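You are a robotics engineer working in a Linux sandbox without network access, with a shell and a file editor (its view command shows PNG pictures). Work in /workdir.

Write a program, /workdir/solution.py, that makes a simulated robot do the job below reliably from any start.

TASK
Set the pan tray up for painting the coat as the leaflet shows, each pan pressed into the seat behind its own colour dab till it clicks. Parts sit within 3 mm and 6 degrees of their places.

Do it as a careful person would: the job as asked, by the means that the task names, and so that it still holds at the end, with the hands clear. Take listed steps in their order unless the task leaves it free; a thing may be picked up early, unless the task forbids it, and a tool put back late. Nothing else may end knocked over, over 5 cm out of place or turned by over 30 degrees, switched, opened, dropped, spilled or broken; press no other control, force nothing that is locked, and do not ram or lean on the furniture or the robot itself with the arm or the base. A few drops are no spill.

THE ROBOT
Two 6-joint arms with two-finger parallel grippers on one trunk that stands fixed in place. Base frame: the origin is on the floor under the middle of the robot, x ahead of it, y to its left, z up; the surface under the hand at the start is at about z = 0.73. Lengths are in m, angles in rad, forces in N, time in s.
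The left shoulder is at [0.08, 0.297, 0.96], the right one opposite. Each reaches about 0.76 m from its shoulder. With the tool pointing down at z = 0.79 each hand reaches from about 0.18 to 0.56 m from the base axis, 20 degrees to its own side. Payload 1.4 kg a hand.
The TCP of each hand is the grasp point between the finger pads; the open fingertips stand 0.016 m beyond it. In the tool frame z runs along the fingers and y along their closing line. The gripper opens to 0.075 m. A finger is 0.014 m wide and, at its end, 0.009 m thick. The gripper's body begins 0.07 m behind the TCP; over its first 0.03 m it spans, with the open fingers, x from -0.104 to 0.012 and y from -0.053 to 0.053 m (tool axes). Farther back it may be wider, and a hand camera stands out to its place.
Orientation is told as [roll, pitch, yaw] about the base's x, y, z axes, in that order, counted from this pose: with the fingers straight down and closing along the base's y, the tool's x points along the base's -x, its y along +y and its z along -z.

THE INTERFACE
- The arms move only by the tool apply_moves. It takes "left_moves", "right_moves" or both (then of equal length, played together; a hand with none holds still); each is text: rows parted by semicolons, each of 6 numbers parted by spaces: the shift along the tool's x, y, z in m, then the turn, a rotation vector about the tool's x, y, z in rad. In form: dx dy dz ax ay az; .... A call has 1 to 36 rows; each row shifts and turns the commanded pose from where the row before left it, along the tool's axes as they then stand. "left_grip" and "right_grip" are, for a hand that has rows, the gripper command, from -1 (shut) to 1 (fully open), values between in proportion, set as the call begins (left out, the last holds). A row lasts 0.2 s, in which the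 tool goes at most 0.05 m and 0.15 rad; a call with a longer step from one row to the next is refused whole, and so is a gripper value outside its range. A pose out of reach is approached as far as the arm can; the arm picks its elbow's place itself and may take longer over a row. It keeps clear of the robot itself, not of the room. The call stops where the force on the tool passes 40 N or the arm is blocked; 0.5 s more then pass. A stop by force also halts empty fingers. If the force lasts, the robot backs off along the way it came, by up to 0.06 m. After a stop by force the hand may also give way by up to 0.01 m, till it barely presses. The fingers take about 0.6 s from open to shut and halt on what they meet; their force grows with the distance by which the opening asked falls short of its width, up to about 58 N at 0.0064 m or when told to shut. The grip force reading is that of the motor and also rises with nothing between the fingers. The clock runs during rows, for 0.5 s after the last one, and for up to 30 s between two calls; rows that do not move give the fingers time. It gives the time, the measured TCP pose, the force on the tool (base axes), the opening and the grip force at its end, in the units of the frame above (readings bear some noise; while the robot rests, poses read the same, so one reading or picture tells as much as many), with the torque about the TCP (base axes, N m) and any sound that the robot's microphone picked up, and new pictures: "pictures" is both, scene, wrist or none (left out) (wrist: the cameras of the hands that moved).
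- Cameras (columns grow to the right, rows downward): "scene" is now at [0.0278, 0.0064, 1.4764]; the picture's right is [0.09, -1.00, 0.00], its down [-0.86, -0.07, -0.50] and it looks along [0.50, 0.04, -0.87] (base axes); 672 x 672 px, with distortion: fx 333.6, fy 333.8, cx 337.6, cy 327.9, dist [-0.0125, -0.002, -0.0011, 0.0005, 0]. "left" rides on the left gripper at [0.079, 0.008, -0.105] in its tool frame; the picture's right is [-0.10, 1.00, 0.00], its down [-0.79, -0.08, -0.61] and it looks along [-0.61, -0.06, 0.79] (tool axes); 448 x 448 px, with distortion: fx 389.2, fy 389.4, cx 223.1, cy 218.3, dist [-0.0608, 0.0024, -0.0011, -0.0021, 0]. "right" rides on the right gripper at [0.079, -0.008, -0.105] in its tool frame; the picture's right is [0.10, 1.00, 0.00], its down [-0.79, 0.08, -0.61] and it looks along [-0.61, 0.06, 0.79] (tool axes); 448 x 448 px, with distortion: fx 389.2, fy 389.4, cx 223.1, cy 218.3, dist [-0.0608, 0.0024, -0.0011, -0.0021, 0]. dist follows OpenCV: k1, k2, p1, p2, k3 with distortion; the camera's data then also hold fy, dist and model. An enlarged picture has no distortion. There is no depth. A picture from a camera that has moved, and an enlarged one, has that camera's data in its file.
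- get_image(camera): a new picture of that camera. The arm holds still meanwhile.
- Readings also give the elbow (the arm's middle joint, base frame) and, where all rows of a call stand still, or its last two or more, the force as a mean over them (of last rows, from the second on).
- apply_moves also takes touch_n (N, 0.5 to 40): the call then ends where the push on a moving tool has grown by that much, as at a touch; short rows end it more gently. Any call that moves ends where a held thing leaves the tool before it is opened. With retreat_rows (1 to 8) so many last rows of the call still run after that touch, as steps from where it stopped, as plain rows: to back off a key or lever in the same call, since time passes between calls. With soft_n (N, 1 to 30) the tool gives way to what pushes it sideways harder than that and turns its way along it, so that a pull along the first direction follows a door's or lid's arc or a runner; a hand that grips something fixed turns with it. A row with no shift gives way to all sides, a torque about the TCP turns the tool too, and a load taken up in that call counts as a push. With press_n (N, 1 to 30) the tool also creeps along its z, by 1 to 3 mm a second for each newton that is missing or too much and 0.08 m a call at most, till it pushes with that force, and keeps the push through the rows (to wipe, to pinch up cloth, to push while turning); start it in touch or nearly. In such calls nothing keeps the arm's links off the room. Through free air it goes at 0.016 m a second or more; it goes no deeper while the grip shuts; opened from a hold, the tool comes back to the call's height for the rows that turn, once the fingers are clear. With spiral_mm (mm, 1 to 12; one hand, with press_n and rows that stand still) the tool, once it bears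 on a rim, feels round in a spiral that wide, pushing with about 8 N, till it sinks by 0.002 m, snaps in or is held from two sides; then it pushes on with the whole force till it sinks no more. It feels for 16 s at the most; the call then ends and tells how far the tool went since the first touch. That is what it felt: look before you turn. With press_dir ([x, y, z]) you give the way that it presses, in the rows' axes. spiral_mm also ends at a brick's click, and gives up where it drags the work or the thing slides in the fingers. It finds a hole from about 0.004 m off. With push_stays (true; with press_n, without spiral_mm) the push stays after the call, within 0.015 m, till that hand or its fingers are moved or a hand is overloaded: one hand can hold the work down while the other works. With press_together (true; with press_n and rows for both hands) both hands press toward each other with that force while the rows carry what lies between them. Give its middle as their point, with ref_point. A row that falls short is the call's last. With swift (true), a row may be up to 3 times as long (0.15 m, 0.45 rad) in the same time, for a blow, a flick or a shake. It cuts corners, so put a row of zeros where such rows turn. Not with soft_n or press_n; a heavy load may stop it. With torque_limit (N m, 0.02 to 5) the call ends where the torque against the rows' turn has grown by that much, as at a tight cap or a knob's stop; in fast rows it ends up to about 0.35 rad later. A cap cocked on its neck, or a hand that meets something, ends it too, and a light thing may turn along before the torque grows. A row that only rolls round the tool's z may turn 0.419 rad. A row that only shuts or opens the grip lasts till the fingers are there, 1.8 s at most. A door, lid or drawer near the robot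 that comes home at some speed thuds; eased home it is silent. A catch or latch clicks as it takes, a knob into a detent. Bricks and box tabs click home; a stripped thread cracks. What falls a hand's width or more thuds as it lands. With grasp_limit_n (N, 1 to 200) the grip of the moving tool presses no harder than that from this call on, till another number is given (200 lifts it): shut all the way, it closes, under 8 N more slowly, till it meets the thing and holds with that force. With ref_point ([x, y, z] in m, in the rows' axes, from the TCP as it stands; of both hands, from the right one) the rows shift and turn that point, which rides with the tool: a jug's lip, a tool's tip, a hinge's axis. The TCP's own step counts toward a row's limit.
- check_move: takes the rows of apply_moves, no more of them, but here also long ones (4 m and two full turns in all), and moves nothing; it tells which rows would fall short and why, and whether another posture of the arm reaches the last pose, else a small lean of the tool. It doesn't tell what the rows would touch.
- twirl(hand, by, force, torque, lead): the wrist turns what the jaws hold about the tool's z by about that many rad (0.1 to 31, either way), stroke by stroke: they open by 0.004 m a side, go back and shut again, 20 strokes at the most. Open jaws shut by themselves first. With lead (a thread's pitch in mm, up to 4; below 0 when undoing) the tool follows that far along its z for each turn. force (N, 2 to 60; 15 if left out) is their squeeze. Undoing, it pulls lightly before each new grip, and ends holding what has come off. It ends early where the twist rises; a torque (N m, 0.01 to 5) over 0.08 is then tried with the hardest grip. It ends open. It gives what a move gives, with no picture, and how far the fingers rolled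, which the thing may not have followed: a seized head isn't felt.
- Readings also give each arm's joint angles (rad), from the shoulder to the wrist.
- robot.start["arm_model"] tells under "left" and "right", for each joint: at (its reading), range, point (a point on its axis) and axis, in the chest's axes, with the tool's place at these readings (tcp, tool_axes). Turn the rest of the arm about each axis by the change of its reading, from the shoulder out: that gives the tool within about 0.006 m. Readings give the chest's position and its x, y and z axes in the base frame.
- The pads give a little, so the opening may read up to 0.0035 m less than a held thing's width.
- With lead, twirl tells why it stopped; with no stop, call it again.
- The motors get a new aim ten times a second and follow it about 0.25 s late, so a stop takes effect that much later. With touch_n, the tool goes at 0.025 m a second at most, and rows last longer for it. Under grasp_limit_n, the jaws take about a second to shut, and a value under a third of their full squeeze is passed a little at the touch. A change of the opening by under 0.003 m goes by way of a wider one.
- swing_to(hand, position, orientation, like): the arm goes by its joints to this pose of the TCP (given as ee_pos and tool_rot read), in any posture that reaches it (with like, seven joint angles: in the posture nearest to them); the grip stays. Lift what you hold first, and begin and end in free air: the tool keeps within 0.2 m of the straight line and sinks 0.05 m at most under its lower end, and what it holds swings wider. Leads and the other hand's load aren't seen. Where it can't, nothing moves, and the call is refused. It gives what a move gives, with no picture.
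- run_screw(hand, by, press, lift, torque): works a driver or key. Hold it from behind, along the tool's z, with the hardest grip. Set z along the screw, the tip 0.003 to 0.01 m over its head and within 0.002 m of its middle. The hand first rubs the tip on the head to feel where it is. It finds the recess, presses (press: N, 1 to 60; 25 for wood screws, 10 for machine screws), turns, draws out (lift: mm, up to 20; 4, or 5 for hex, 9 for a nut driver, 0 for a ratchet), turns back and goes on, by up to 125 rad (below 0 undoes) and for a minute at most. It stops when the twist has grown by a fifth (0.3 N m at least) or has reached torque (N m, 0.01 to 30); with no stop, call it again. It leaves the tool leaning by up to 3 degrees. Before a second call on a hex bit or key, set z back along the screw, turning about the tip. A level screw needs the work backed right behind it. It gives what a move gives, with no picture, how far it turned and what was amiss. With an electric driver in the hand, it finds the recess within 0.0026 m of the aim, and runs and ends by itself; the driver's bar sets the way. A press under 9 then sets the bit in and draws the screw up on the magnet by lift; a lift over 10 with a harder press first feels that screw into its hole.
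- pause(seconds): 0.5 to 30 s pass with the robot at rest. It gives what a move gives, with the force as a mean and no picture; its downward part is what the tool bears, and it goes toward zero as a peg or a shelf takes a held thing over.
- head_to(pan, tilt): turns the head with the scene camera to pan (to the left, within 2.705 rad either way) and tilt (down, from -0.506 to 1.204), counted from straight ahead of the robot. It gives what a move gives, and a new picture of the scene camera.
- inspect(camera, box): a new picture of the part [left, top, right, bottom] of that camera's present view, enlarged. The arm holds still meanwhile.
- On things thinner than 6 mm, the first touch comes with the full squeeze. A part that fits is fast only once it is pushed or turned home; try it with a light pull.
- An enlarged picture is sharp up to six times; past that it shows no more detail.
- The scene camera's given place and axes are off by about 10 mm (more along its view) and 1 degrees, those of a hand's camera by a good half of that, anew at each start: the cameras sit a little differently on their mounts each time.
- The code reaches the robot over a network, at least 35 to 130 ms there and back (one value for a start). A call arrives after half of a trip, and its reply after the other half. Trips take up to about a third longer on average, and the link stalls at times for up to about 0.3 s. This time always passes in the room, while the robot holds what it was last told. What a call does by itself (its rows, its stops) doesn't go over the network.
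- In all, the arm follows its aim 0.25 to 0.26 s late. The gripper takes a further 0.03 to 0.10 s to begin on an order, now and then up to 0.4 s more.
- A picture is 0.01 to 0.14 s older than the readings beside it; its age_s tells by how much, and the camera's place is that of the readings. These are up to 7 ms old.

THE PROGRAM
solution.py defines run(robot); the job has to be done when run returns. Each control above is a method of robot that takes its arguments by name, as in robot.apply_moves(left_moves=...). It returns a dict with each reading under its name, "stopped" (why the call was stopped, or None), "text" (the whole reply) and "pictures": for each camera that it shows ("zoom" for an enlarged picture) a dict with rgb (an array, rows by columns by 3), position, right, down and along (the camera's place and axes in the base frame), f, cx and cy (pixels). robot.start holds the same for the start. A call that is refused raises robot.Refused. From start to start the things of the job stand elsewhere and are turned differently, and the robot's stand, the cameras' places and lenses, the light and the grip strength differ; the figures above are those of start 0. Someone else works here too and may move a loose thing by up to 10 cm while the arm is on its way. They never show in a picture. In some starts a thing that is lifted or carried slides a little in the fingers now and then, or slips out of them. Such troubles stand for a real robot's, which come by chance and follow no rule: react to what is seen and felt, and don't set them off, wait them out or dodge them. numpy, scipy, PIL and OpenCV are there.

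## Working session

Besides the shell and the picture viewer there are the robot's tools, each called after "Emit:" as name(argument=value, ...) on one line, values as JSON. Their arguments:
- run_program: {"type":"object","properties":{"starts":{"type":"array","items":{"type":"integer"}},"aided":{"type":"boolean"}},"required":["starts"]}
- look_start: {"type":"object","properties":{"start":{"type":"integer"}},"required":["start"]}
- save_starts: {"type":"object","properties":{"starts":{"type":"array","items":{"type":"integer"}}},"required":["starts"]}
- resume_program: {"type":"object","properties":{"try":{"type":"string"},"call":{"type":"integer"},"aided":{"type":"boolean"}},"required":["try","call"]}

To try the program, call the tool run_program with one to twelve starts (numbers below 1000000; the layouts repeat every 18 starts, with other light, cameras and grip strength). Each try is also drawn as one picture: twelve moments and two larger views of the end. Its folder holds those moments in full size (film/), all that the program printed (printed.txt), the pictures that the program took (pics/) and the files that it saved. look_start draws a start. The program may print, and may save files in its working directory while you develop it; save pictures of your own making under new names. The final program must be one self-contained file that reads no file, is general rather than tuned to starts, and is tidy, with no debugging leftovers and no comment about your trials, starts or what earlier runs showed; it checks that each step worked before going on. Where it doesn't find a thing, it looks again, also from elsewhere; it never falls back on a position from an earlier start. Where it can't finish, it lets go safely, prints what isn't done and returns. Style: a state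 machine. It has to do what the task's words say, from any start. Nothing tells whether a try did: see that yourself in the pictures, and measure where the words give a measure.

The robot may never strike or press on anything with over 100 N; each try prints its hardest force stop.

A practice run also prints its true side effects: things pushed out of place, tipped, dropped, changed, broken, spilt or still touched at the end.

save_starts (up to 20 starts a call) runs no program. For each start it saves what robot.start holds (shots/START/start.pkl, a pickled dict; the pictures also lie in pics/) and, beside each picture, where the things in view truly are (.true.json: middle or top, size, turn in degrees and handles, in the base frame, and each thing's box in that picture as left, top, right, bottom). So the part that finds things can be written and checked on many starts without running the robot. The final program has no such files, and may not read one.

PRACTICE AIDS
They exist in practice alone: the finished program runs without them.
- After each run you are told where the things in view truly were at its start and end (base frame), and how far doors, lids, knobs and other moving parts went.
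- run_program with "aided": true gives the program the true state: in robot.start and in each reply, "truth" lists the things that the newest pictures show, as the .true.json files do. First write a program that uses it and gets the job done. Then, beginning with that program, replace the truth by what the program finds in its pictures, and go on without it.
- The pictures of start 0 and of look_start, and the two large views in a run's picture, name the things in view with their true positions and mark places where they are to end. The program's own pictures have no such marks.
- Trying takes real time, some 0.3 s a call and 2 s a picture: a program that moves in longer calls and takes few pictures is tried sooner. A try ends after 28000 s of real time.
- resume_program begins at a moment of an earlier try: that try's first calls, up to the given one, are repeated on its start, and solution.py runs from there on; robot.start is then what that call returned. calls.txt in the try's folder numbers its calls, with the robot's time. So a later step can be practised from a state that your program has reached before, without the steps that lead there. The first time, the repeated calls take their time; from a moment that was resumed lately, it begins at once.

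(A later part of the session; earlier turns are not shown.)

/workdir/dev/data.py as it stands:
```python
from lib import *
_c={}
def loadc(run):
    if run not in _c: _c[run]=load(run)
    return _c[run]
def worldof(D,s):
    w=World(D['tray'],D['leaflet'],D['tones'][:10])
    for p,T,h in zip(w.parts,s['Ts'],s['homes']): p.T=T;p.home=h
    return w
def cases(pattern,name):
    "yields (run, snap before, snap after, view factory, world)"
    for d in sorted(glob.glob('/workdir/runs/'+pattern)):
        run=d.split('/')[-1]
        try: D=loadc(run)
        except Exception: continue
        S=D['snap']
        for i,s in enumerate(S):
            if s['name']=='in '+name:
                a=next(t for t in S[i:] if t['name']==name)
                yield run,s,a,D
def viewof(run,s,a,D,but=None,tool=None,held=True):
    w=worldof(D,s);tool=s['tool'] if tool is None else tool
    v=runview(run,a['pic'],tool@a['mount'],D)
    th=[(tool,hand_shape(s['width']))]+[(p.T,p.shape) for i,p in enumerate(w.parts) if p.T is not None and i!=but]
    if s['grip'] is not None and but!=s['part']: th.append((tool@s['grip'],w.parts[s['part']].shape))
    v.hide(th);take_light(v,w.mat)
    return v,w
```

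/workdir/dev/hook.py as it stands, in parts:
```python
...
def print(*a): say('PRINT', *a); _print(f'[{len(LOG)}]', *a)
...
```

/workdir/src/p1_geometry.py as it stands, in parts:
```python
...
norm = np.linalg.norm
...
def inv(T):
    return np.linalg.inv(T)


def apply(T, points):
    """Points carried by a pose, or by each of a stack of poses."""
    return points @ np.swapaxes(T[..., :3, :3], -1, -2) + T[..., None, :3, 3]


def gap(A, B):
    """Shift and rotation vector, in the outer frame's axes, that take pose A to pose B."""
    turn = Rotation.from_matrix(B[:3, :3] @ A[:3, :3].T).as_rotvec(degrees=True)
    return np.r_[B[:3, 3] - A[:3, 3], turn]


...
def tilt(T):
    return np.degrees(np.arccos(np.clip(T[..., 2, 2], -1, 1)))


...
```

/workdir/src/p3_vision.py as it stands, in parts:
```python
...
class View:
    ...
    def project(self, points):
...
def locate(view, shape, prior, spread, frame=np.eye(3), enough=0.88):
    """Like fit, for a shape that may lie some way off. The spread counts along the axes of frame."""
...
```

View /tmp/a.png

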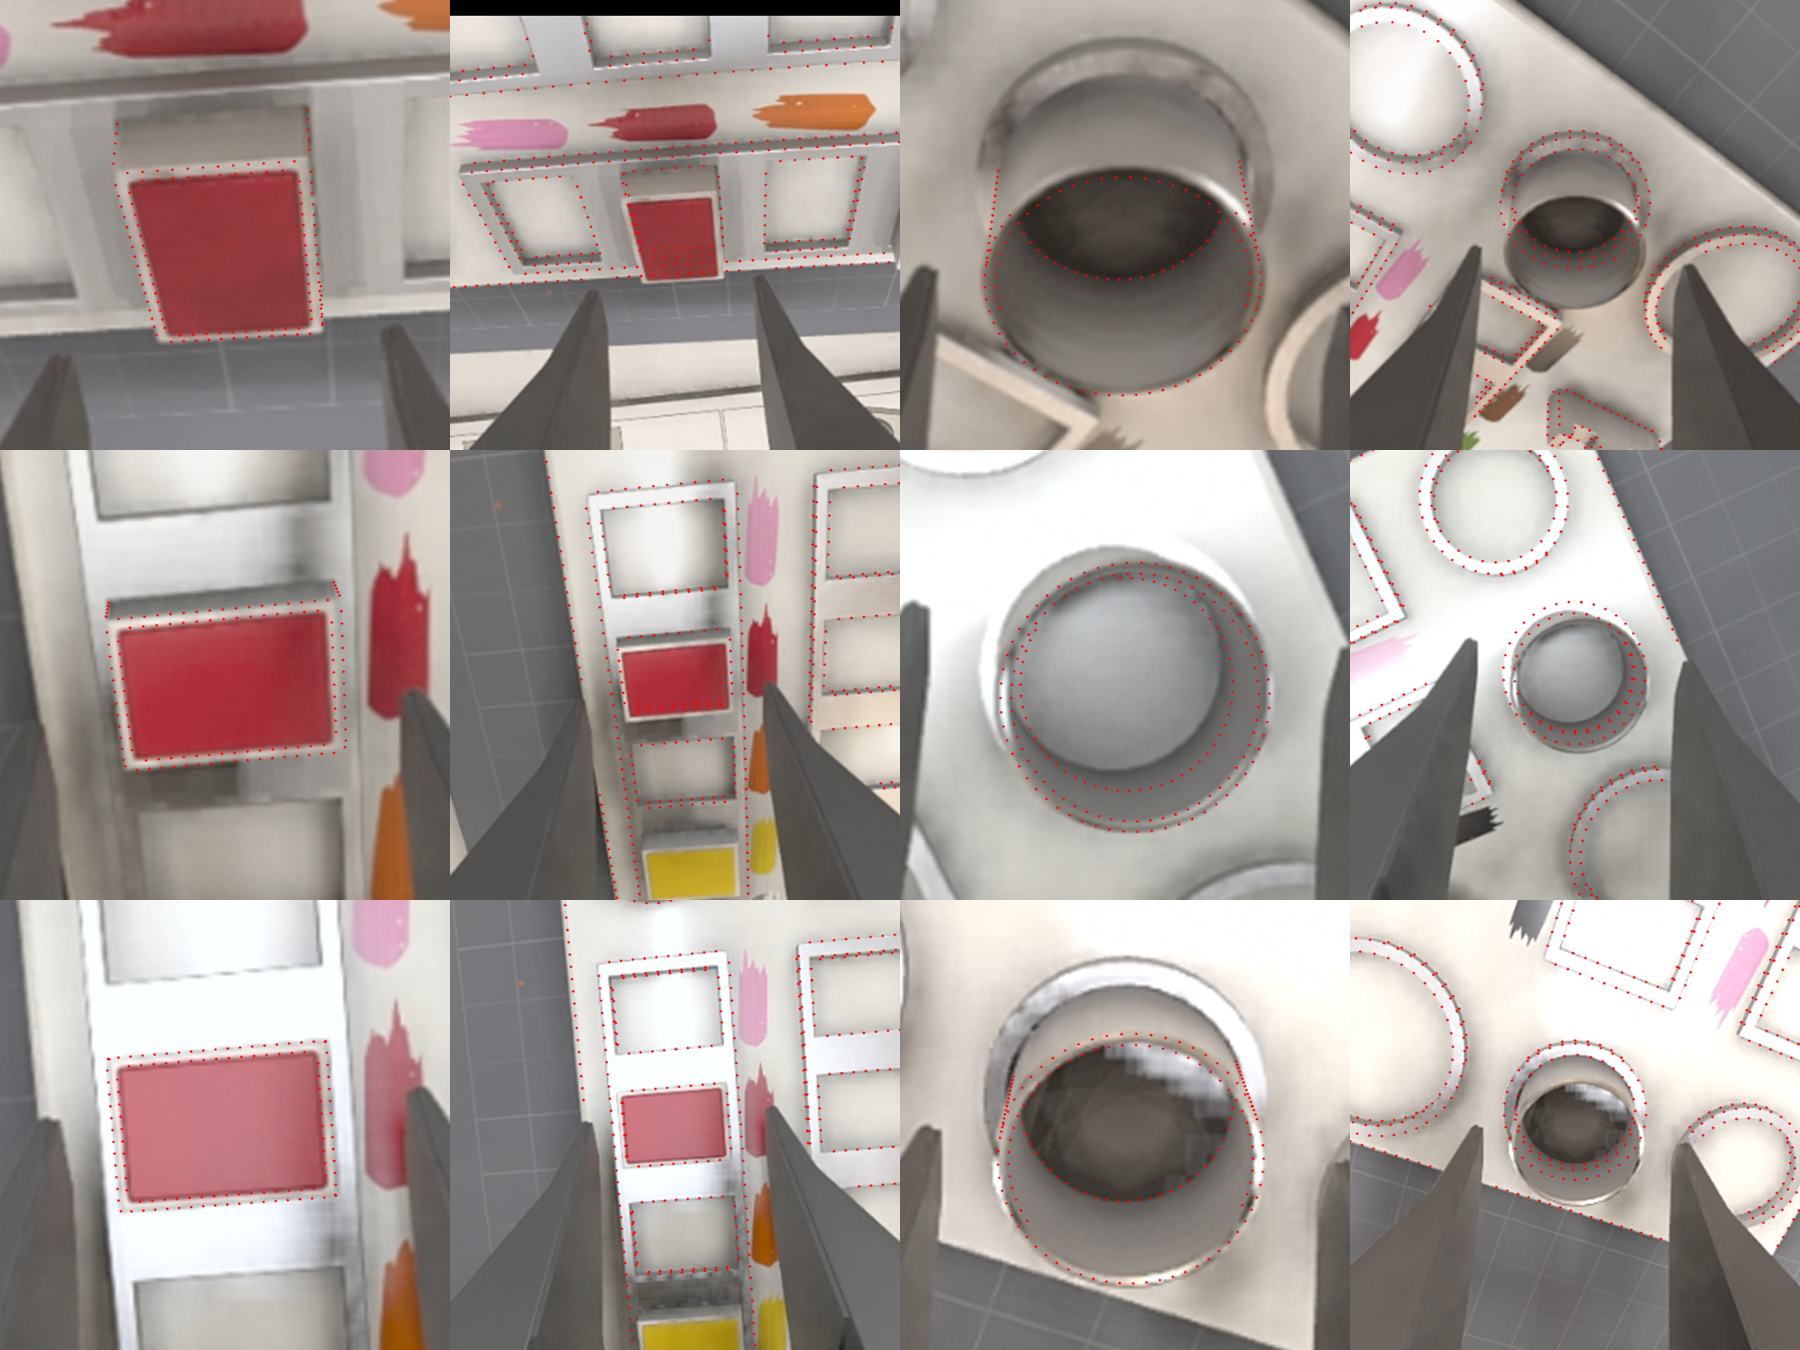

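```bash
cd /workdir/dev; cat > t13.py <<'E'
from data import *
last=None
for run,s,a,D in cases(sys.argv[1],'feel'):
    k=s['part']
    if a['grip'] is None or k>13: continue
    key=(run,k,s['leg']['cost'])
    if key!=last:
        print();print(run[4:],k,'lean',round(180-tilt(s['tool'])),end=' ');G=s['grip'];last=key;n=0
    n+=1
    if n>4: continue
    v,w=viewof(run,s,a,D,but=k);p=w.parts[k];held=s['tool']@G
    T,sup,sd=locate(v,p.look,held,(2,.7,2,1,3,1),frame=s['tool'][:3,:3])
    px=norm(v.project(apply(T,p.bulk))-v.project(apply(held,p.bulk)),axis=1).mean()
    g=gap(G,inv(s['tool'])@T)
    print(f'| {sup:.2f} {g[:3].round(1)} r{g[4]:.1f} px{px:.1f}',end=' ')
    if n==1: G=inv(s['tool'])@T
E
export OMP_NUM_THREADS=1; python3 t13.py '014*'
```

```text
start0 0 lean 1 | 0.89 [-4.2  0.1  3.5] r2.3 px4.7 | 0.90 [-0.7 -0.1  1.1] r0.2 px0.3 | 0.86 [-0.6 -0.   0.9] r0.3 px0.3 
start0 1 lean 10 | 0.76 [-0.9 -0.4  0.1] r-0.8 px2.0 | 0.80 [ 0.9 -0.  -0.2] r-5.6 px2.1 | 0.64 [1.  0.1 3.2] r2.3 px6.8 
start0 3 lean 19 | 0.74 [-0.7 -0.3 -0.9] r1.5 px3.1 | 0.66 [0.7 0.1 0.2] r-0.4 px1.8 | 0.69 [0.9 0.1 0.1] r0.0 px2.1 
start0 5 lean 0 | 0.86 [-0.6 -0.2  0.1] r-0.5 px1.3 | 0.83 [-1.7  0.   2.1] r-0.9 px1.1 | 0.78 [-0.9 -0.  -1.5] r-0.6 px4.4 
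start0 11 lean 1 | 0.65 [-1.1  0.   1.1] r-0.7 px0.9 | 0.86 [-0.6  0.3  0.7] r2.4 px1.4 | 0.69 [-0.6  0.3  0.6] r2.4 px1.4 
start0 11 lean 0 | 0.74 [-3.3  0.5  2.7] r-0.8 px2.9 | 0.82 [ 1.1  0.  -2.5] r2.0 px1.9 | 0.67 [-0.3  0.1  0.4] r0.0 px0.2 
start0 11 lean 1 | 0.70 [-2.4  0.6  1.6] r-0.7 px2.9 | 0.82 [ 1.1 -0.2 -2.5] r2.0 px1.7 | 0.83 [ 1.2 -0.2 -2.6] r2.0 px1.7 
start0 12 lean 1 | 0.84 [ 2.7  0.5 -2.6] r1.3 px3.1 | 0.62 [ 0.2 -0.1 -0.2] r0.3 px0.3 | 0.67 [0.  0.  0.4] r-1.3 px0.8 
start0 12 lean 1 | 0.65 [-1.   0.4 -1.2] r2.6 px4.0 | 0.71 [-0.   0.   0.1] r-0.5 px0.7 | 0.67 [-0.3  0.1  0.5] r-0.7 px0.7 
start0 13 lean 1 | 0.84 [-0.6 -0.5  0.6] r-1.0 px1.4 | 0.86 [ 0.  0. -0.] r0.1 px0.2 | 0.92 [-0.   0.   0.1] r0.1 px0.2 
start0 13 lean 1 | 0.85 [-0.7 -0.5 -0. ] r-1.2 px2.2 | 0.91 [-0.1  0.1  0.1] r-0.1 px0.2 | 0.84 [-0.  0.  0.] r-0.1 px0.1 
start0 13 lean 1 | 0.77 [-1.5 -0.4  0.8] r-2.8 px2.6 | 0.85 [-0.7  0.   1.4] r-0.1 px0.8 | 0.79 [-0.4  0.1  0.6] r-0.7 px0.5 | 0.76 [-0.3  0.2  0.3] r-1.1 px0.9 
start2 0 lean 1 | 0.87 [-3.7  0.9  2.3] r6.8 px5.5 | 0.82 [-1.   0.1  1.5] r0.2 px0.5 | 0.84 [-0.9 -0.1  1.4] r0.1 px0.4 | 0.80 [-0.9  0.6  0.9] r-0.7 px1.5 
start2 1 lean 0 | 0.83 [-0.1  0.2  0.7] r2.0 px1.0 | 0.74 [-2.5  0.4  1.5] r0.1 px3.5 | 0.80 [-0.7 -0.2  1. ] r-0.2 px0.5 | 0.89 [-1.7 -0.2  2.2] r-1.1 px1.0 
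start2 3 lean 10 | 0.92 [-2.1 -0.3  2.3] r-3.3 px1.8 | 0.91 [-0.1  0.6  0.1] r0.3 px1.6 | 0.91 [-0.4 -0.3  0.7] r0.2 px0.7 
start2 5 lean 1 | 0.87 [ 1.4  0.1 -0.2] r-0.6 px2.8 | 0.89 [-1.1 -0.1 -0.3] r-4.9 px2.8 | 0.86 [-1.3 -0.  -0.1] r0.8 px2.9 
start2 11 lean 30 | 0.81 [-0.2  0.4 -1.7] r0.7 px3.3 | 0.87 [ 0.8 -0.3 -1.6] r0.0 px1.1 | 0.82 [ 1.  -0.1 -1.5] r1.4 px0.9 
start2 12 lean 1 | 0.74 [ 0.1  0.  -3.4] r1.5 px4.6 | 0.80 [-0.   0.   0.5] r-1.5 px0.9 | 0.81 [-0.2  0.   0.7] r-1.6 px0.9 
start6 0 lean 1 | 0.87 [-3.8 -0.3  2.8] r6.6 px4.2 | 0.90 [-1.2 -0.1  2. ] r0.6 px0.6 | 0.92 [-1.1 -0.2  1.9] r0.3 px0.6 | 0.94 [-1.  -0.6  1.7] r0.5 px1.4 
start6 1 lean 19 | 0.71 [ 0.9 -0.2 -0.4] r0.6 px1.4 | 0.68 [-1.  -0.2  1. ] r-1.3 px0.9 | 0.76 [-0.3 -0.  -0.3] r1.7 px1.0 | 0.74 [0.4 0.  0.2] r1.4 px1.1 
start6 3 lean 30 | 1.00 [ 0.9 -0.1  0. ] r2.0 px1.9 | 0.88 [-0.1 -0.  -0.1] r-0.7 px0.3 | 0.96 [ 0.7  0.2 -1. ] r0.6 px0.6 
start6 5 lean 1 | 0.87 [ 0.1 -0.1 -1.1] r-0.3 px1.3 | 0.70 [-0.7  0.2  0.6] r-1.4 px0.8 | 0.80 [-0.3  0.1  0.3] r-1.3 px0.5 
start6 11 lean 11 | 0.81 [-1.7  0.  -0.8] r1.4 px4.8 | 0.86 [ 0.1  0.  -0.1] r0.3 px0.2 | 0.83 [0.  0.2 0.1] r-0.2 px0.5 
start6 12 lean 10 | 0.74 [-1.9 -0.   2.4] r1.3 px1.7 | 0.74 [-0.5  0.   1.2] r-0.5 px0.8 | 0.74 [-0.6  0.4  1.1] r-1.0 px0.9 | 0.80 [-0.4  0.1  0.1] r-3.8 px1.9 
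start6 12 lean 11 | 0.73 [-0.1  0.1 -2.3] r-0.3 px3.6 | 0.77 [ 0.2  0.2 -0. ] r0.3 px0.8 | 0.77 [0.1 0.3 0. ] r0.1 px0.8 
start6 13 lean 19 | 0.85 [-1.   0.4  0.3] r-0.4 px2.0 | 0.84 [-0.2 -0.1  0.2] r0.0 px0.3 
start6 13 lean 0 | 0.83 [-0.5 -0.2 -1.5] r0.3 px3.0 | 0.88 [ 0.4  0.2 -0.6] r0.3 px0.6 | 0.85 [ 0.4  0.2 -0.6] r0.5 px0.5 
start6 13 lean 1 | 0.94 [-0.4  0.1  3.7] r6.4 px4.8 | 0.94 [-1.  -0.1  1.6] r-0.2 px0.4 | 0.87 [-1.1 -0.1  1.4] r-1.0 px0.5 | 0.66 [ 0.4  0.9 -0.6] r-0.3 px2.1 
start6 13 lean 1 | 0.86 [-2.1  0.  -3.4] r0.0 px9.1 | 0.86 [ 0.2  0.1 -0.4] r0.1 px0.2 | 0.86 [ 0.2  0.1 -0.4] r0.1 px0.2 
start6 13 lean 1 | 0.77 [ 0.9 -0.1 -0.7] r-0.2 px1.1 | 0.82 [ 0.1  0.1 -0.2] r-0.0 px0.4 | 0.71 [-0.1  0.2  0.1] r-0.0 px0.4 | 0.82 [ 0.5  0.2 -0.7] r0.4 px0.4 
```

```bash
cd /workdir/runs; for s in 0 2 6; do grep -E "==|feel|pressed|sink" 014_start$s/trace.txt | awk '/== front dipper/{exit} {print}' | cut -c1-150 | sed 's/sd \[[^]]*\]//' ; done
```

```text
[10 t44.6] == pan 1 of the back row at [473. 336. 745.] tilt 0: left c3.3 w34/48 lean 0 slack 40,23 
[22 t61.3]   feel 0.72 w 32.7  grip-plan [-0.19 -0.28 -1.    0.08 -0.67 -0.21]
[25 t74.0]   feel 0.72 w 32.7  grip-plan [-0.03 -0.48 -1.24  0.05 -1.18  0.01]
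[27 t76.3]   feel 0.72 w 32.7  grip-plan [ 0.09 -0.46 -1.47  0.17 -1.35  0.11]
[34 t84.8]   sink 7 miss [-0.01 -0.15 -1.17  0.6  -0.07 -0.04] lead [ 0.8 -0.2 -3.2  0.2 -0.3  0.5] Fz 1.2
[34 t84.8]   pressed: off [-0.01 -0.01  1.17 -0.6   0.07  0.04] clicked True offers 0
[42 t93.1] == pan 2 of the back row at [324. 219. 745.] tilt 0: left c4.3 w34/48 lean 10 slack 39,26 
[52 t106.1]   feel 0.76 w 32.5  grip-plan [ 0.55 -0.31  0.12  0.04 -0.35 -0.45]
[54 t110.6]   feel 0.65 w 32.5  grip-plan [ 0.84 -0.31  0.07 -0.11 -0.87 -0.7 ]
[56 t112.9]   feel 0.63 w 32.5  grip-plan [ 1.09 -0.31  0.02 -0.54 -0.71 -0.46]
[68 t126.7]   sink 12 miss [0.1  0.75 1.45 0.13 0.15 0.08] lead [ -2.1  -3.6 -19.2  -1.3   1.   -0.4] Fz 7.9
[69 t127.9]   pressed: off [-0.29 -1.35 -2.62 -0.54  0.08 -0.12] clicked True offers 0
[76 t135.0] == pan 4 of the back row at [398. 335. 745.] tilt 0: left c6.1 w24/38 lean 20 slack 43,32 
[87 t151.5]   feel 0.66 w 22.8  grip-plan [ 0.18 -0.28 -0.32 -0.27  0.16 -0.16]
[89 t157.0]   feel 0.67 w 22.8  grip-plan [-0.05 -0.18 -0.58 -0.47  0.92 -0.09]
[91 t159.2]   feel 0.69 w 22.8  grip-plan [ 0.09 -0.21 -0.6  -0.53  1.35 -0.12]
[97 t166.3]   sink 6 miss [-0.77  0.08  0.46  0.27  0.12  0.01] lead [ 0.9 -0.4 -3.3 -0.4  0.  -0.4] Fz 3.1
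[97 t166.3]   pressed: off [ 0.8  -0.16 -0.44 -0.27 -0.12 -0.01] clicked True offers 0
[105 t174.2] == pan 1 of the front row at [467. 202. 745.] tilt 0: left c2.7 w24/38 lean 0 slack 37,34 
[120 t192.1]   feel 0.85 w 22.5  grip-plan [-1.24 -0.2  -1.38 -0.13 -0.35 -0.36]
[122 t194.7]   feel 0.78 w 22.5  grip-plan [-1.51 -0.25 -1.21 -0.03 -0.08 -0.49]
[125 t197.9]   feel 0.70 w 22.5  grip-plan [-1.5  -0.24 -1.19 -0.14 -0.68 -0.48]
[132 t206.1]   sink 7 miss [ 0.37  0.17 -0.4  -0.08 -0.04 -0.12] lead [-1.5  1.2 -6.5  0.2 -0.  -0.2] Fz 3.2
[133 t207.2]   pressed: off [ 0.5  -0.73  0.13  0.03 -0.25 -0.1 ] clicked True offers 0
[20 t64.9] == pan 1 of the back row at [536. 438. 745.] tilt 0: left c3.6 w34/48 lean 0 slack 22,3 
[33 t81.6]   feel 0.78 w 32.4  grip-plan [ 0.48  0.24  0.24 -0.29 -0.36  0.29]
[35 t85.0]   feel 0.64 w 32.4  grip-plan [ 0.36  0.29  0.41 -0.3  -0.91  0.32]
[40 t90.1]   feel 0.69 w 32.4  grip-plan [ 0.32  0.2   0.4  -0.31 -1.14  0.07]
[56 t107.4]   sink 16 miss [ 1.21 -0.64 -1.49 -0.52 -0.5  -0.09] lead [  0.2   1.1 -21.4   0.6   0.2  -0.1] Fz 7.3
[60 t111.6]   sink 4 miss [ 1.2  -0.66 -2.17 -0.46 -0.21  0.02] lead [ -2.1   3.1 -32.7   1.5   0.7  -0. ] Fz 9.2
[62 t114.5]   pressed: off [-0.81  1.85 -0.14  0.68  0.26 -0.43] clicked False offers 1
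[63 t114.5]   feel 0.71 w 32.4  grip-plan [ 0.13  0.64  0.26 -0.3  -1.72  0.03]
[65 t116.3]   feel 0.65 w 32.4  grip-plan [ 0.34  0.42  0.37 -0.33 -1.38 -0.18]
[76 t128.4]   sink 11 miss [-0.3   0.67 -4.03  0.21  0.03  0.29] lead [  1.3  -2.8 -12.   -1.1  -0.3   0.1] Fz 1.2
[77 t129.6]   pressed: off [ 0.12 -1.52  3.16 -0.5   0.02 -0.4 ] clicked True offers 1
[83 t135.2] == pan 2 of the back row at [387. 322. 745.] tilt 0: left c3.9 w34/48 lean 0 slack 40,1 
[93 t147.7]   feel 0.83 w 32.5  grip-plan [-0.13  0.22  1.35 -0.25  1.46 -0.01]
[95 t152.2]   feel 0.64 w 32.5  grip-plan [-0.37  0.25  1.49 -0.55  1.44  0.44]
[97 t154.2]   feel 0.78 w 32.5  grip-plan [-0.36  0.17  1.7  -0.7   1.96  0.48]
[110 t168.4]   sink 13 miss [ 1.17 -0.71 -0.59 -0.17 -0.23 -0.05] lead [ -1.3   3.3 -20.7   1.    0.1   0.3] Fz 7.5
[115 t173.6]   sink 5 miss [ 0.97 -0.61 -1.49 -0.17 -0.23  0.  ] lead [ -4.2   5.5 -34.8   1.6   1.1   0.3] Fz 9.2
[117 t176.4]   pressed: off [ 0.27  1.94 -1.86  0.57 -0.28  0.03] clicked False offers 1
[118 t176.4]   feel 0.76 w 32.5  grip-plan [-0.43 -0.38  1.8  -0.66  2.1   0.34]
[120 t178.4]   feel 0.78 w 32.5  grip-plan [-0.43  0.16  1.82 -0.63  2.16  0.6 ]
[128 t187.6]   sink 8 miss [ 0.94  0.77 -0.88  0.17 -0.12  0.08] lead [-2.1 -0.9 -6.1 -0.1  0.2 -0.1] Fz -1.0
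[129 t188.6]   pressed: off [-1.11 -1.04  0.88 -0.29 -0.05 -0.08] clicked True offers 1
[134 t193.2] == pan 4 of the back row at [462. 438. 745.] tilt 0: left c5.6 w34/48 lean 10 slack 34,-2 
[145 t207.9]   feel 0.86 w 32.5  grip-plan [ 0.12  0.21 -0.41 -0.29  0.05  0.1 ]
[147 t213.5]   feel 0.81 w 32.5  grip-plan [ 0.11  0.15 -0.51 -0.43  0.1   0.13]
[149 t215.4]   feel 0.79 w 32.5  grip-plan [ 0.1   0.12 -0.37 -0.38  0.36  0.16]
[153 t220.4]   sink 4 miss [-0.13  0.3  -1.23  0.07 -0.15  0.24] lead [ 1.  -1.4  3.3 -0.1 -0.5 -0.1] Fz -1.5
[153 t220.4]   pressed: off [ 0.07 -0.32  1.23 -0.07  0.15 -0.24] clicked True offers 0
[160 t227.0] == pan 1 of the front row at [539. 323. 745.] tilt 0: left c2.9 w24/38 lean 0 slack 8,20 
[170 t241.3]   feel 0.80 w 22.8  grip-plan [ 0.    0.07  0.7  -0.2   2.15  0.25]
[172 t243.6]   feel 0.77 w 22.8  grip-plan [ 0.17  0.02  0.68 -0.33  3.06  0.44]
[174 t245.5]   feel 0.78 w 22.8  grip-plan [ 0.24  0.04  0.61 -0.49  3.27  0.5 ]
[183 t255.5]   sink 9 miss [ 0.5   0.14 -1.18 -0.17 -0.28 -0.03] lead [-1.5 -0.9 -6.9 -0.   1.  -0.1] Fz 0.2
[184 t256.5]   pressed: off [-0.59 -0.59  0.88  0.17  0.28  0.03] clicked True offers 0
[10 t43.5] == pan 1 of the back row at [509. 384. 745.] tilt 0: left c4.0 w34/48 lean 0 slack 36,19 
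[23 t60.4]   feel 0.78 w 32.6  grip-plan [-0.55 -0.04 -0.57 -0.01 -0.34 -0.39]
[25 t63.8]   feel 0.68 w 32.6  grip-plan [-0.4  -0.04 -0.67 -0.13 -0.47 -0.48]
[30 t69.1]   feel 0.69 w 32.6  grip-plan [-0.47 -0.11 -0.68  0.07 -0.46 -0.65]
[33 t72.1]   feel 0.78 w 32.6  grip-plan [-0.45 -0.07 -0.69  0.15 -0.54 -0.63]
[39 t79.5]   sink 6 miss [-0.17 -0.32 -3.2  -0.08 -0.05 -0.1 ] lead [ 1.   0.3 -0.2  0.4  0.   0.1] Fz -0.9
[39 t79.5]   pressed: off [0.15 0.34 3.2  0.08 0.05 0.1 ] clicked True offers 0
[48 t88.3] == pan 2 of the back row at [361. 266. 745.] tilt 0: left c6.8 w24/38 lean 20 slack 34,50 
[63 t109.0] == pan 2 of the back row at [361. 267. 745.] tilt 0: left c6.8 w24/38 lean 20 slack 33,50 
[73 t128.4]   feel 0.71 w 22.7  grip-plan [ 0.07 -0.21  0.45 -0.02  0.22 -0.12]
[75 t133.1]   feel 0.68 w 22.7  grip-plan [-0.23 -0.33  0.48 -0.05 -0.58 -0.16]
[78 t136.3]   feel 0.70 w 22.7  grip-plan [-0.19 -0.32  0.72 -0.07 -0.19 -0.16]
[90 t150.1]   sink 12 miss [ 1.27 -0.81  0.69 -0.12 -0.56 -0.  ] lead [ -6.1   2.7 -20.9   0.2   2.    0.1] Fz 7.2
[94 t154.4]   sink 4 miss [ 2.67 -0.35  0.34 -0.01  0.01  0.02] lead [-10.9   3.1 -32.6   0.4   2.6  -0.1] Fz 8.0
[96 t157.4]   pressed: off [-1.33  0.36 -2.72 -0.05 -0.12  0.08] clicked False offers 1
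[97 t157.4]   feel 0.75 w 22.7  grip-plan [ 0.16 -0.3   1.14 -0.02  0.96 -0.19]
[100 t160.3]   feel 0.65 w 22.7  grip-plan [ 0.09 -0.31  1.15 -0.08  1.41 -0.12]
[114 t176.2]   sink 14 miss [ 1.33 -0.03 -0.08 -0.15 -0.19 -0.07] lead [ -7.6   1.5 -21.3   0.6   1.6   0.1] Fz 6.0
[118 t180.5]   sink 4 miss [ 1.83 -2.1  -0.57 -0.04 -0.54 -0.13] lead [-11.5   4.6 -32.8   0.7   2.7   0.2] Fz 9.7
[120 t183.4]   pressed: off [-4.82  2.03 -4.25 -0.01  0.31  0.12] clicked False offers 2
[121 t183.4]   feel 0.61 w 22.7  grip-plan [ 0.04 -0.3   1.22 -0.12  1.89 -0.19]
[123 t185.4]   feel 0.62 w 22.7  grip-plan [-0.02 -0.33  1.32 -0.15  1.92 -0.13]
[135 t199.3]   sink 12 miss [ 0.99 -0.83  0.26 -0.09 -0.17  0.12] lead [ -2.9   1.2 -21.    0.3   1.1  -0.1] Fz 5.4
[139 t203.6]   sink 4 miss [ 2.19 -0.1  -0.11 -0.15 -0.57  0.17] lead [ -7.    2.1 -32.7   0.6   2.3  -0.5] Fz 8.6
[141 t206.8]   pressed: off [ 0.9   0.96 -7.02  0.09  0.35 -0.01] clicked False offers 3
[142 t206.8]   feel 0.63 w 22.7  grip-plan [-0.05 -0.33  1.37 -0.09  1.97 -0.21]
[153 t219.5]   sink 11 miss [ 0.84 -0.59  0.04  0.04 -0.33  0.01] lead [ -5.   -0.1 -22.3  -0.1   1.6  -0.4] Fz 4.9
[154 t220.6]   sink 1 miss [ 3.03  0.51 -4.27  0.15 -0.38  0.11] lead [ -7.7  -0.9 -21.   -0.2   1.8  -0.5] Fz 4.4
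[155 t222.1]   pressed: off [-4.62 -0.84  3.64 -0.25  0.37 -0.27] clicked True offers 3
[161 t228.0] == pan 4 of the back row at [435. 383. 745.] tilt 1: left c10.7 w34/48 lean 30 slack 37,15 
[171 t242.0]   feel 0.98 w 32.9  grip-plan [ 0.33 -0.13  0.65  0.18 -0.22 -0.28]
[173 t250.0]   feel 0.87 w 32.9  grip-plan [ 0.35  0.44  0.56  0.35 -0.25 -0.26]
[176 t253.3]   feel 0.95 w 32.9  grip-plan [ 0.61 -0.05  0.26  0.37 -0.32 -0.32]
[184 t262.8]   sink 8 miss [-1.21 -0.48 -1.6  -0.26  0.03  0.  ] lead [ 5.   2.4 -5.9  0.6 -0.9 -0.1] Fz 3.6
[185 t263.9]   pressed: off [ 2.24  0.77  1.11  0.37  0.22 -0.03] clicked True offers 0
[193 t271.6] == pan 1 of the front row at [523. 256. 745.] tilt 1: left c3.5 w34/48 lean 1 slack 31,35 
[203 t284.9]   feel 0.87 w 32.5  grip-plan [-0.85 -0.09 -0.19  0.04 -0.48  0.01]
[205 t290.7]   feel 0.68 w 32.5  grip-plan [-0.98  0.1  -0.21 -0.01 -0.74 -0.16]
[209 t295.1]   feel 0.77 w 32.5  grip-plan [-0.94  0.01 -0.23 -0.06 -0.8  -0.22]
[216 t303.7]   sink 7 miss [ 0.17 -1.03 -0.59 -0.09 -0.31 -0.19] lead [-1.3  1.3 -6.9 -0.4  0.9  0.6] Fz 1.0
[217 t304.8]   pressed: off [-0.19  0.5   0.97 -0.03  0.49  0.3 ] clicked True offers 0
```

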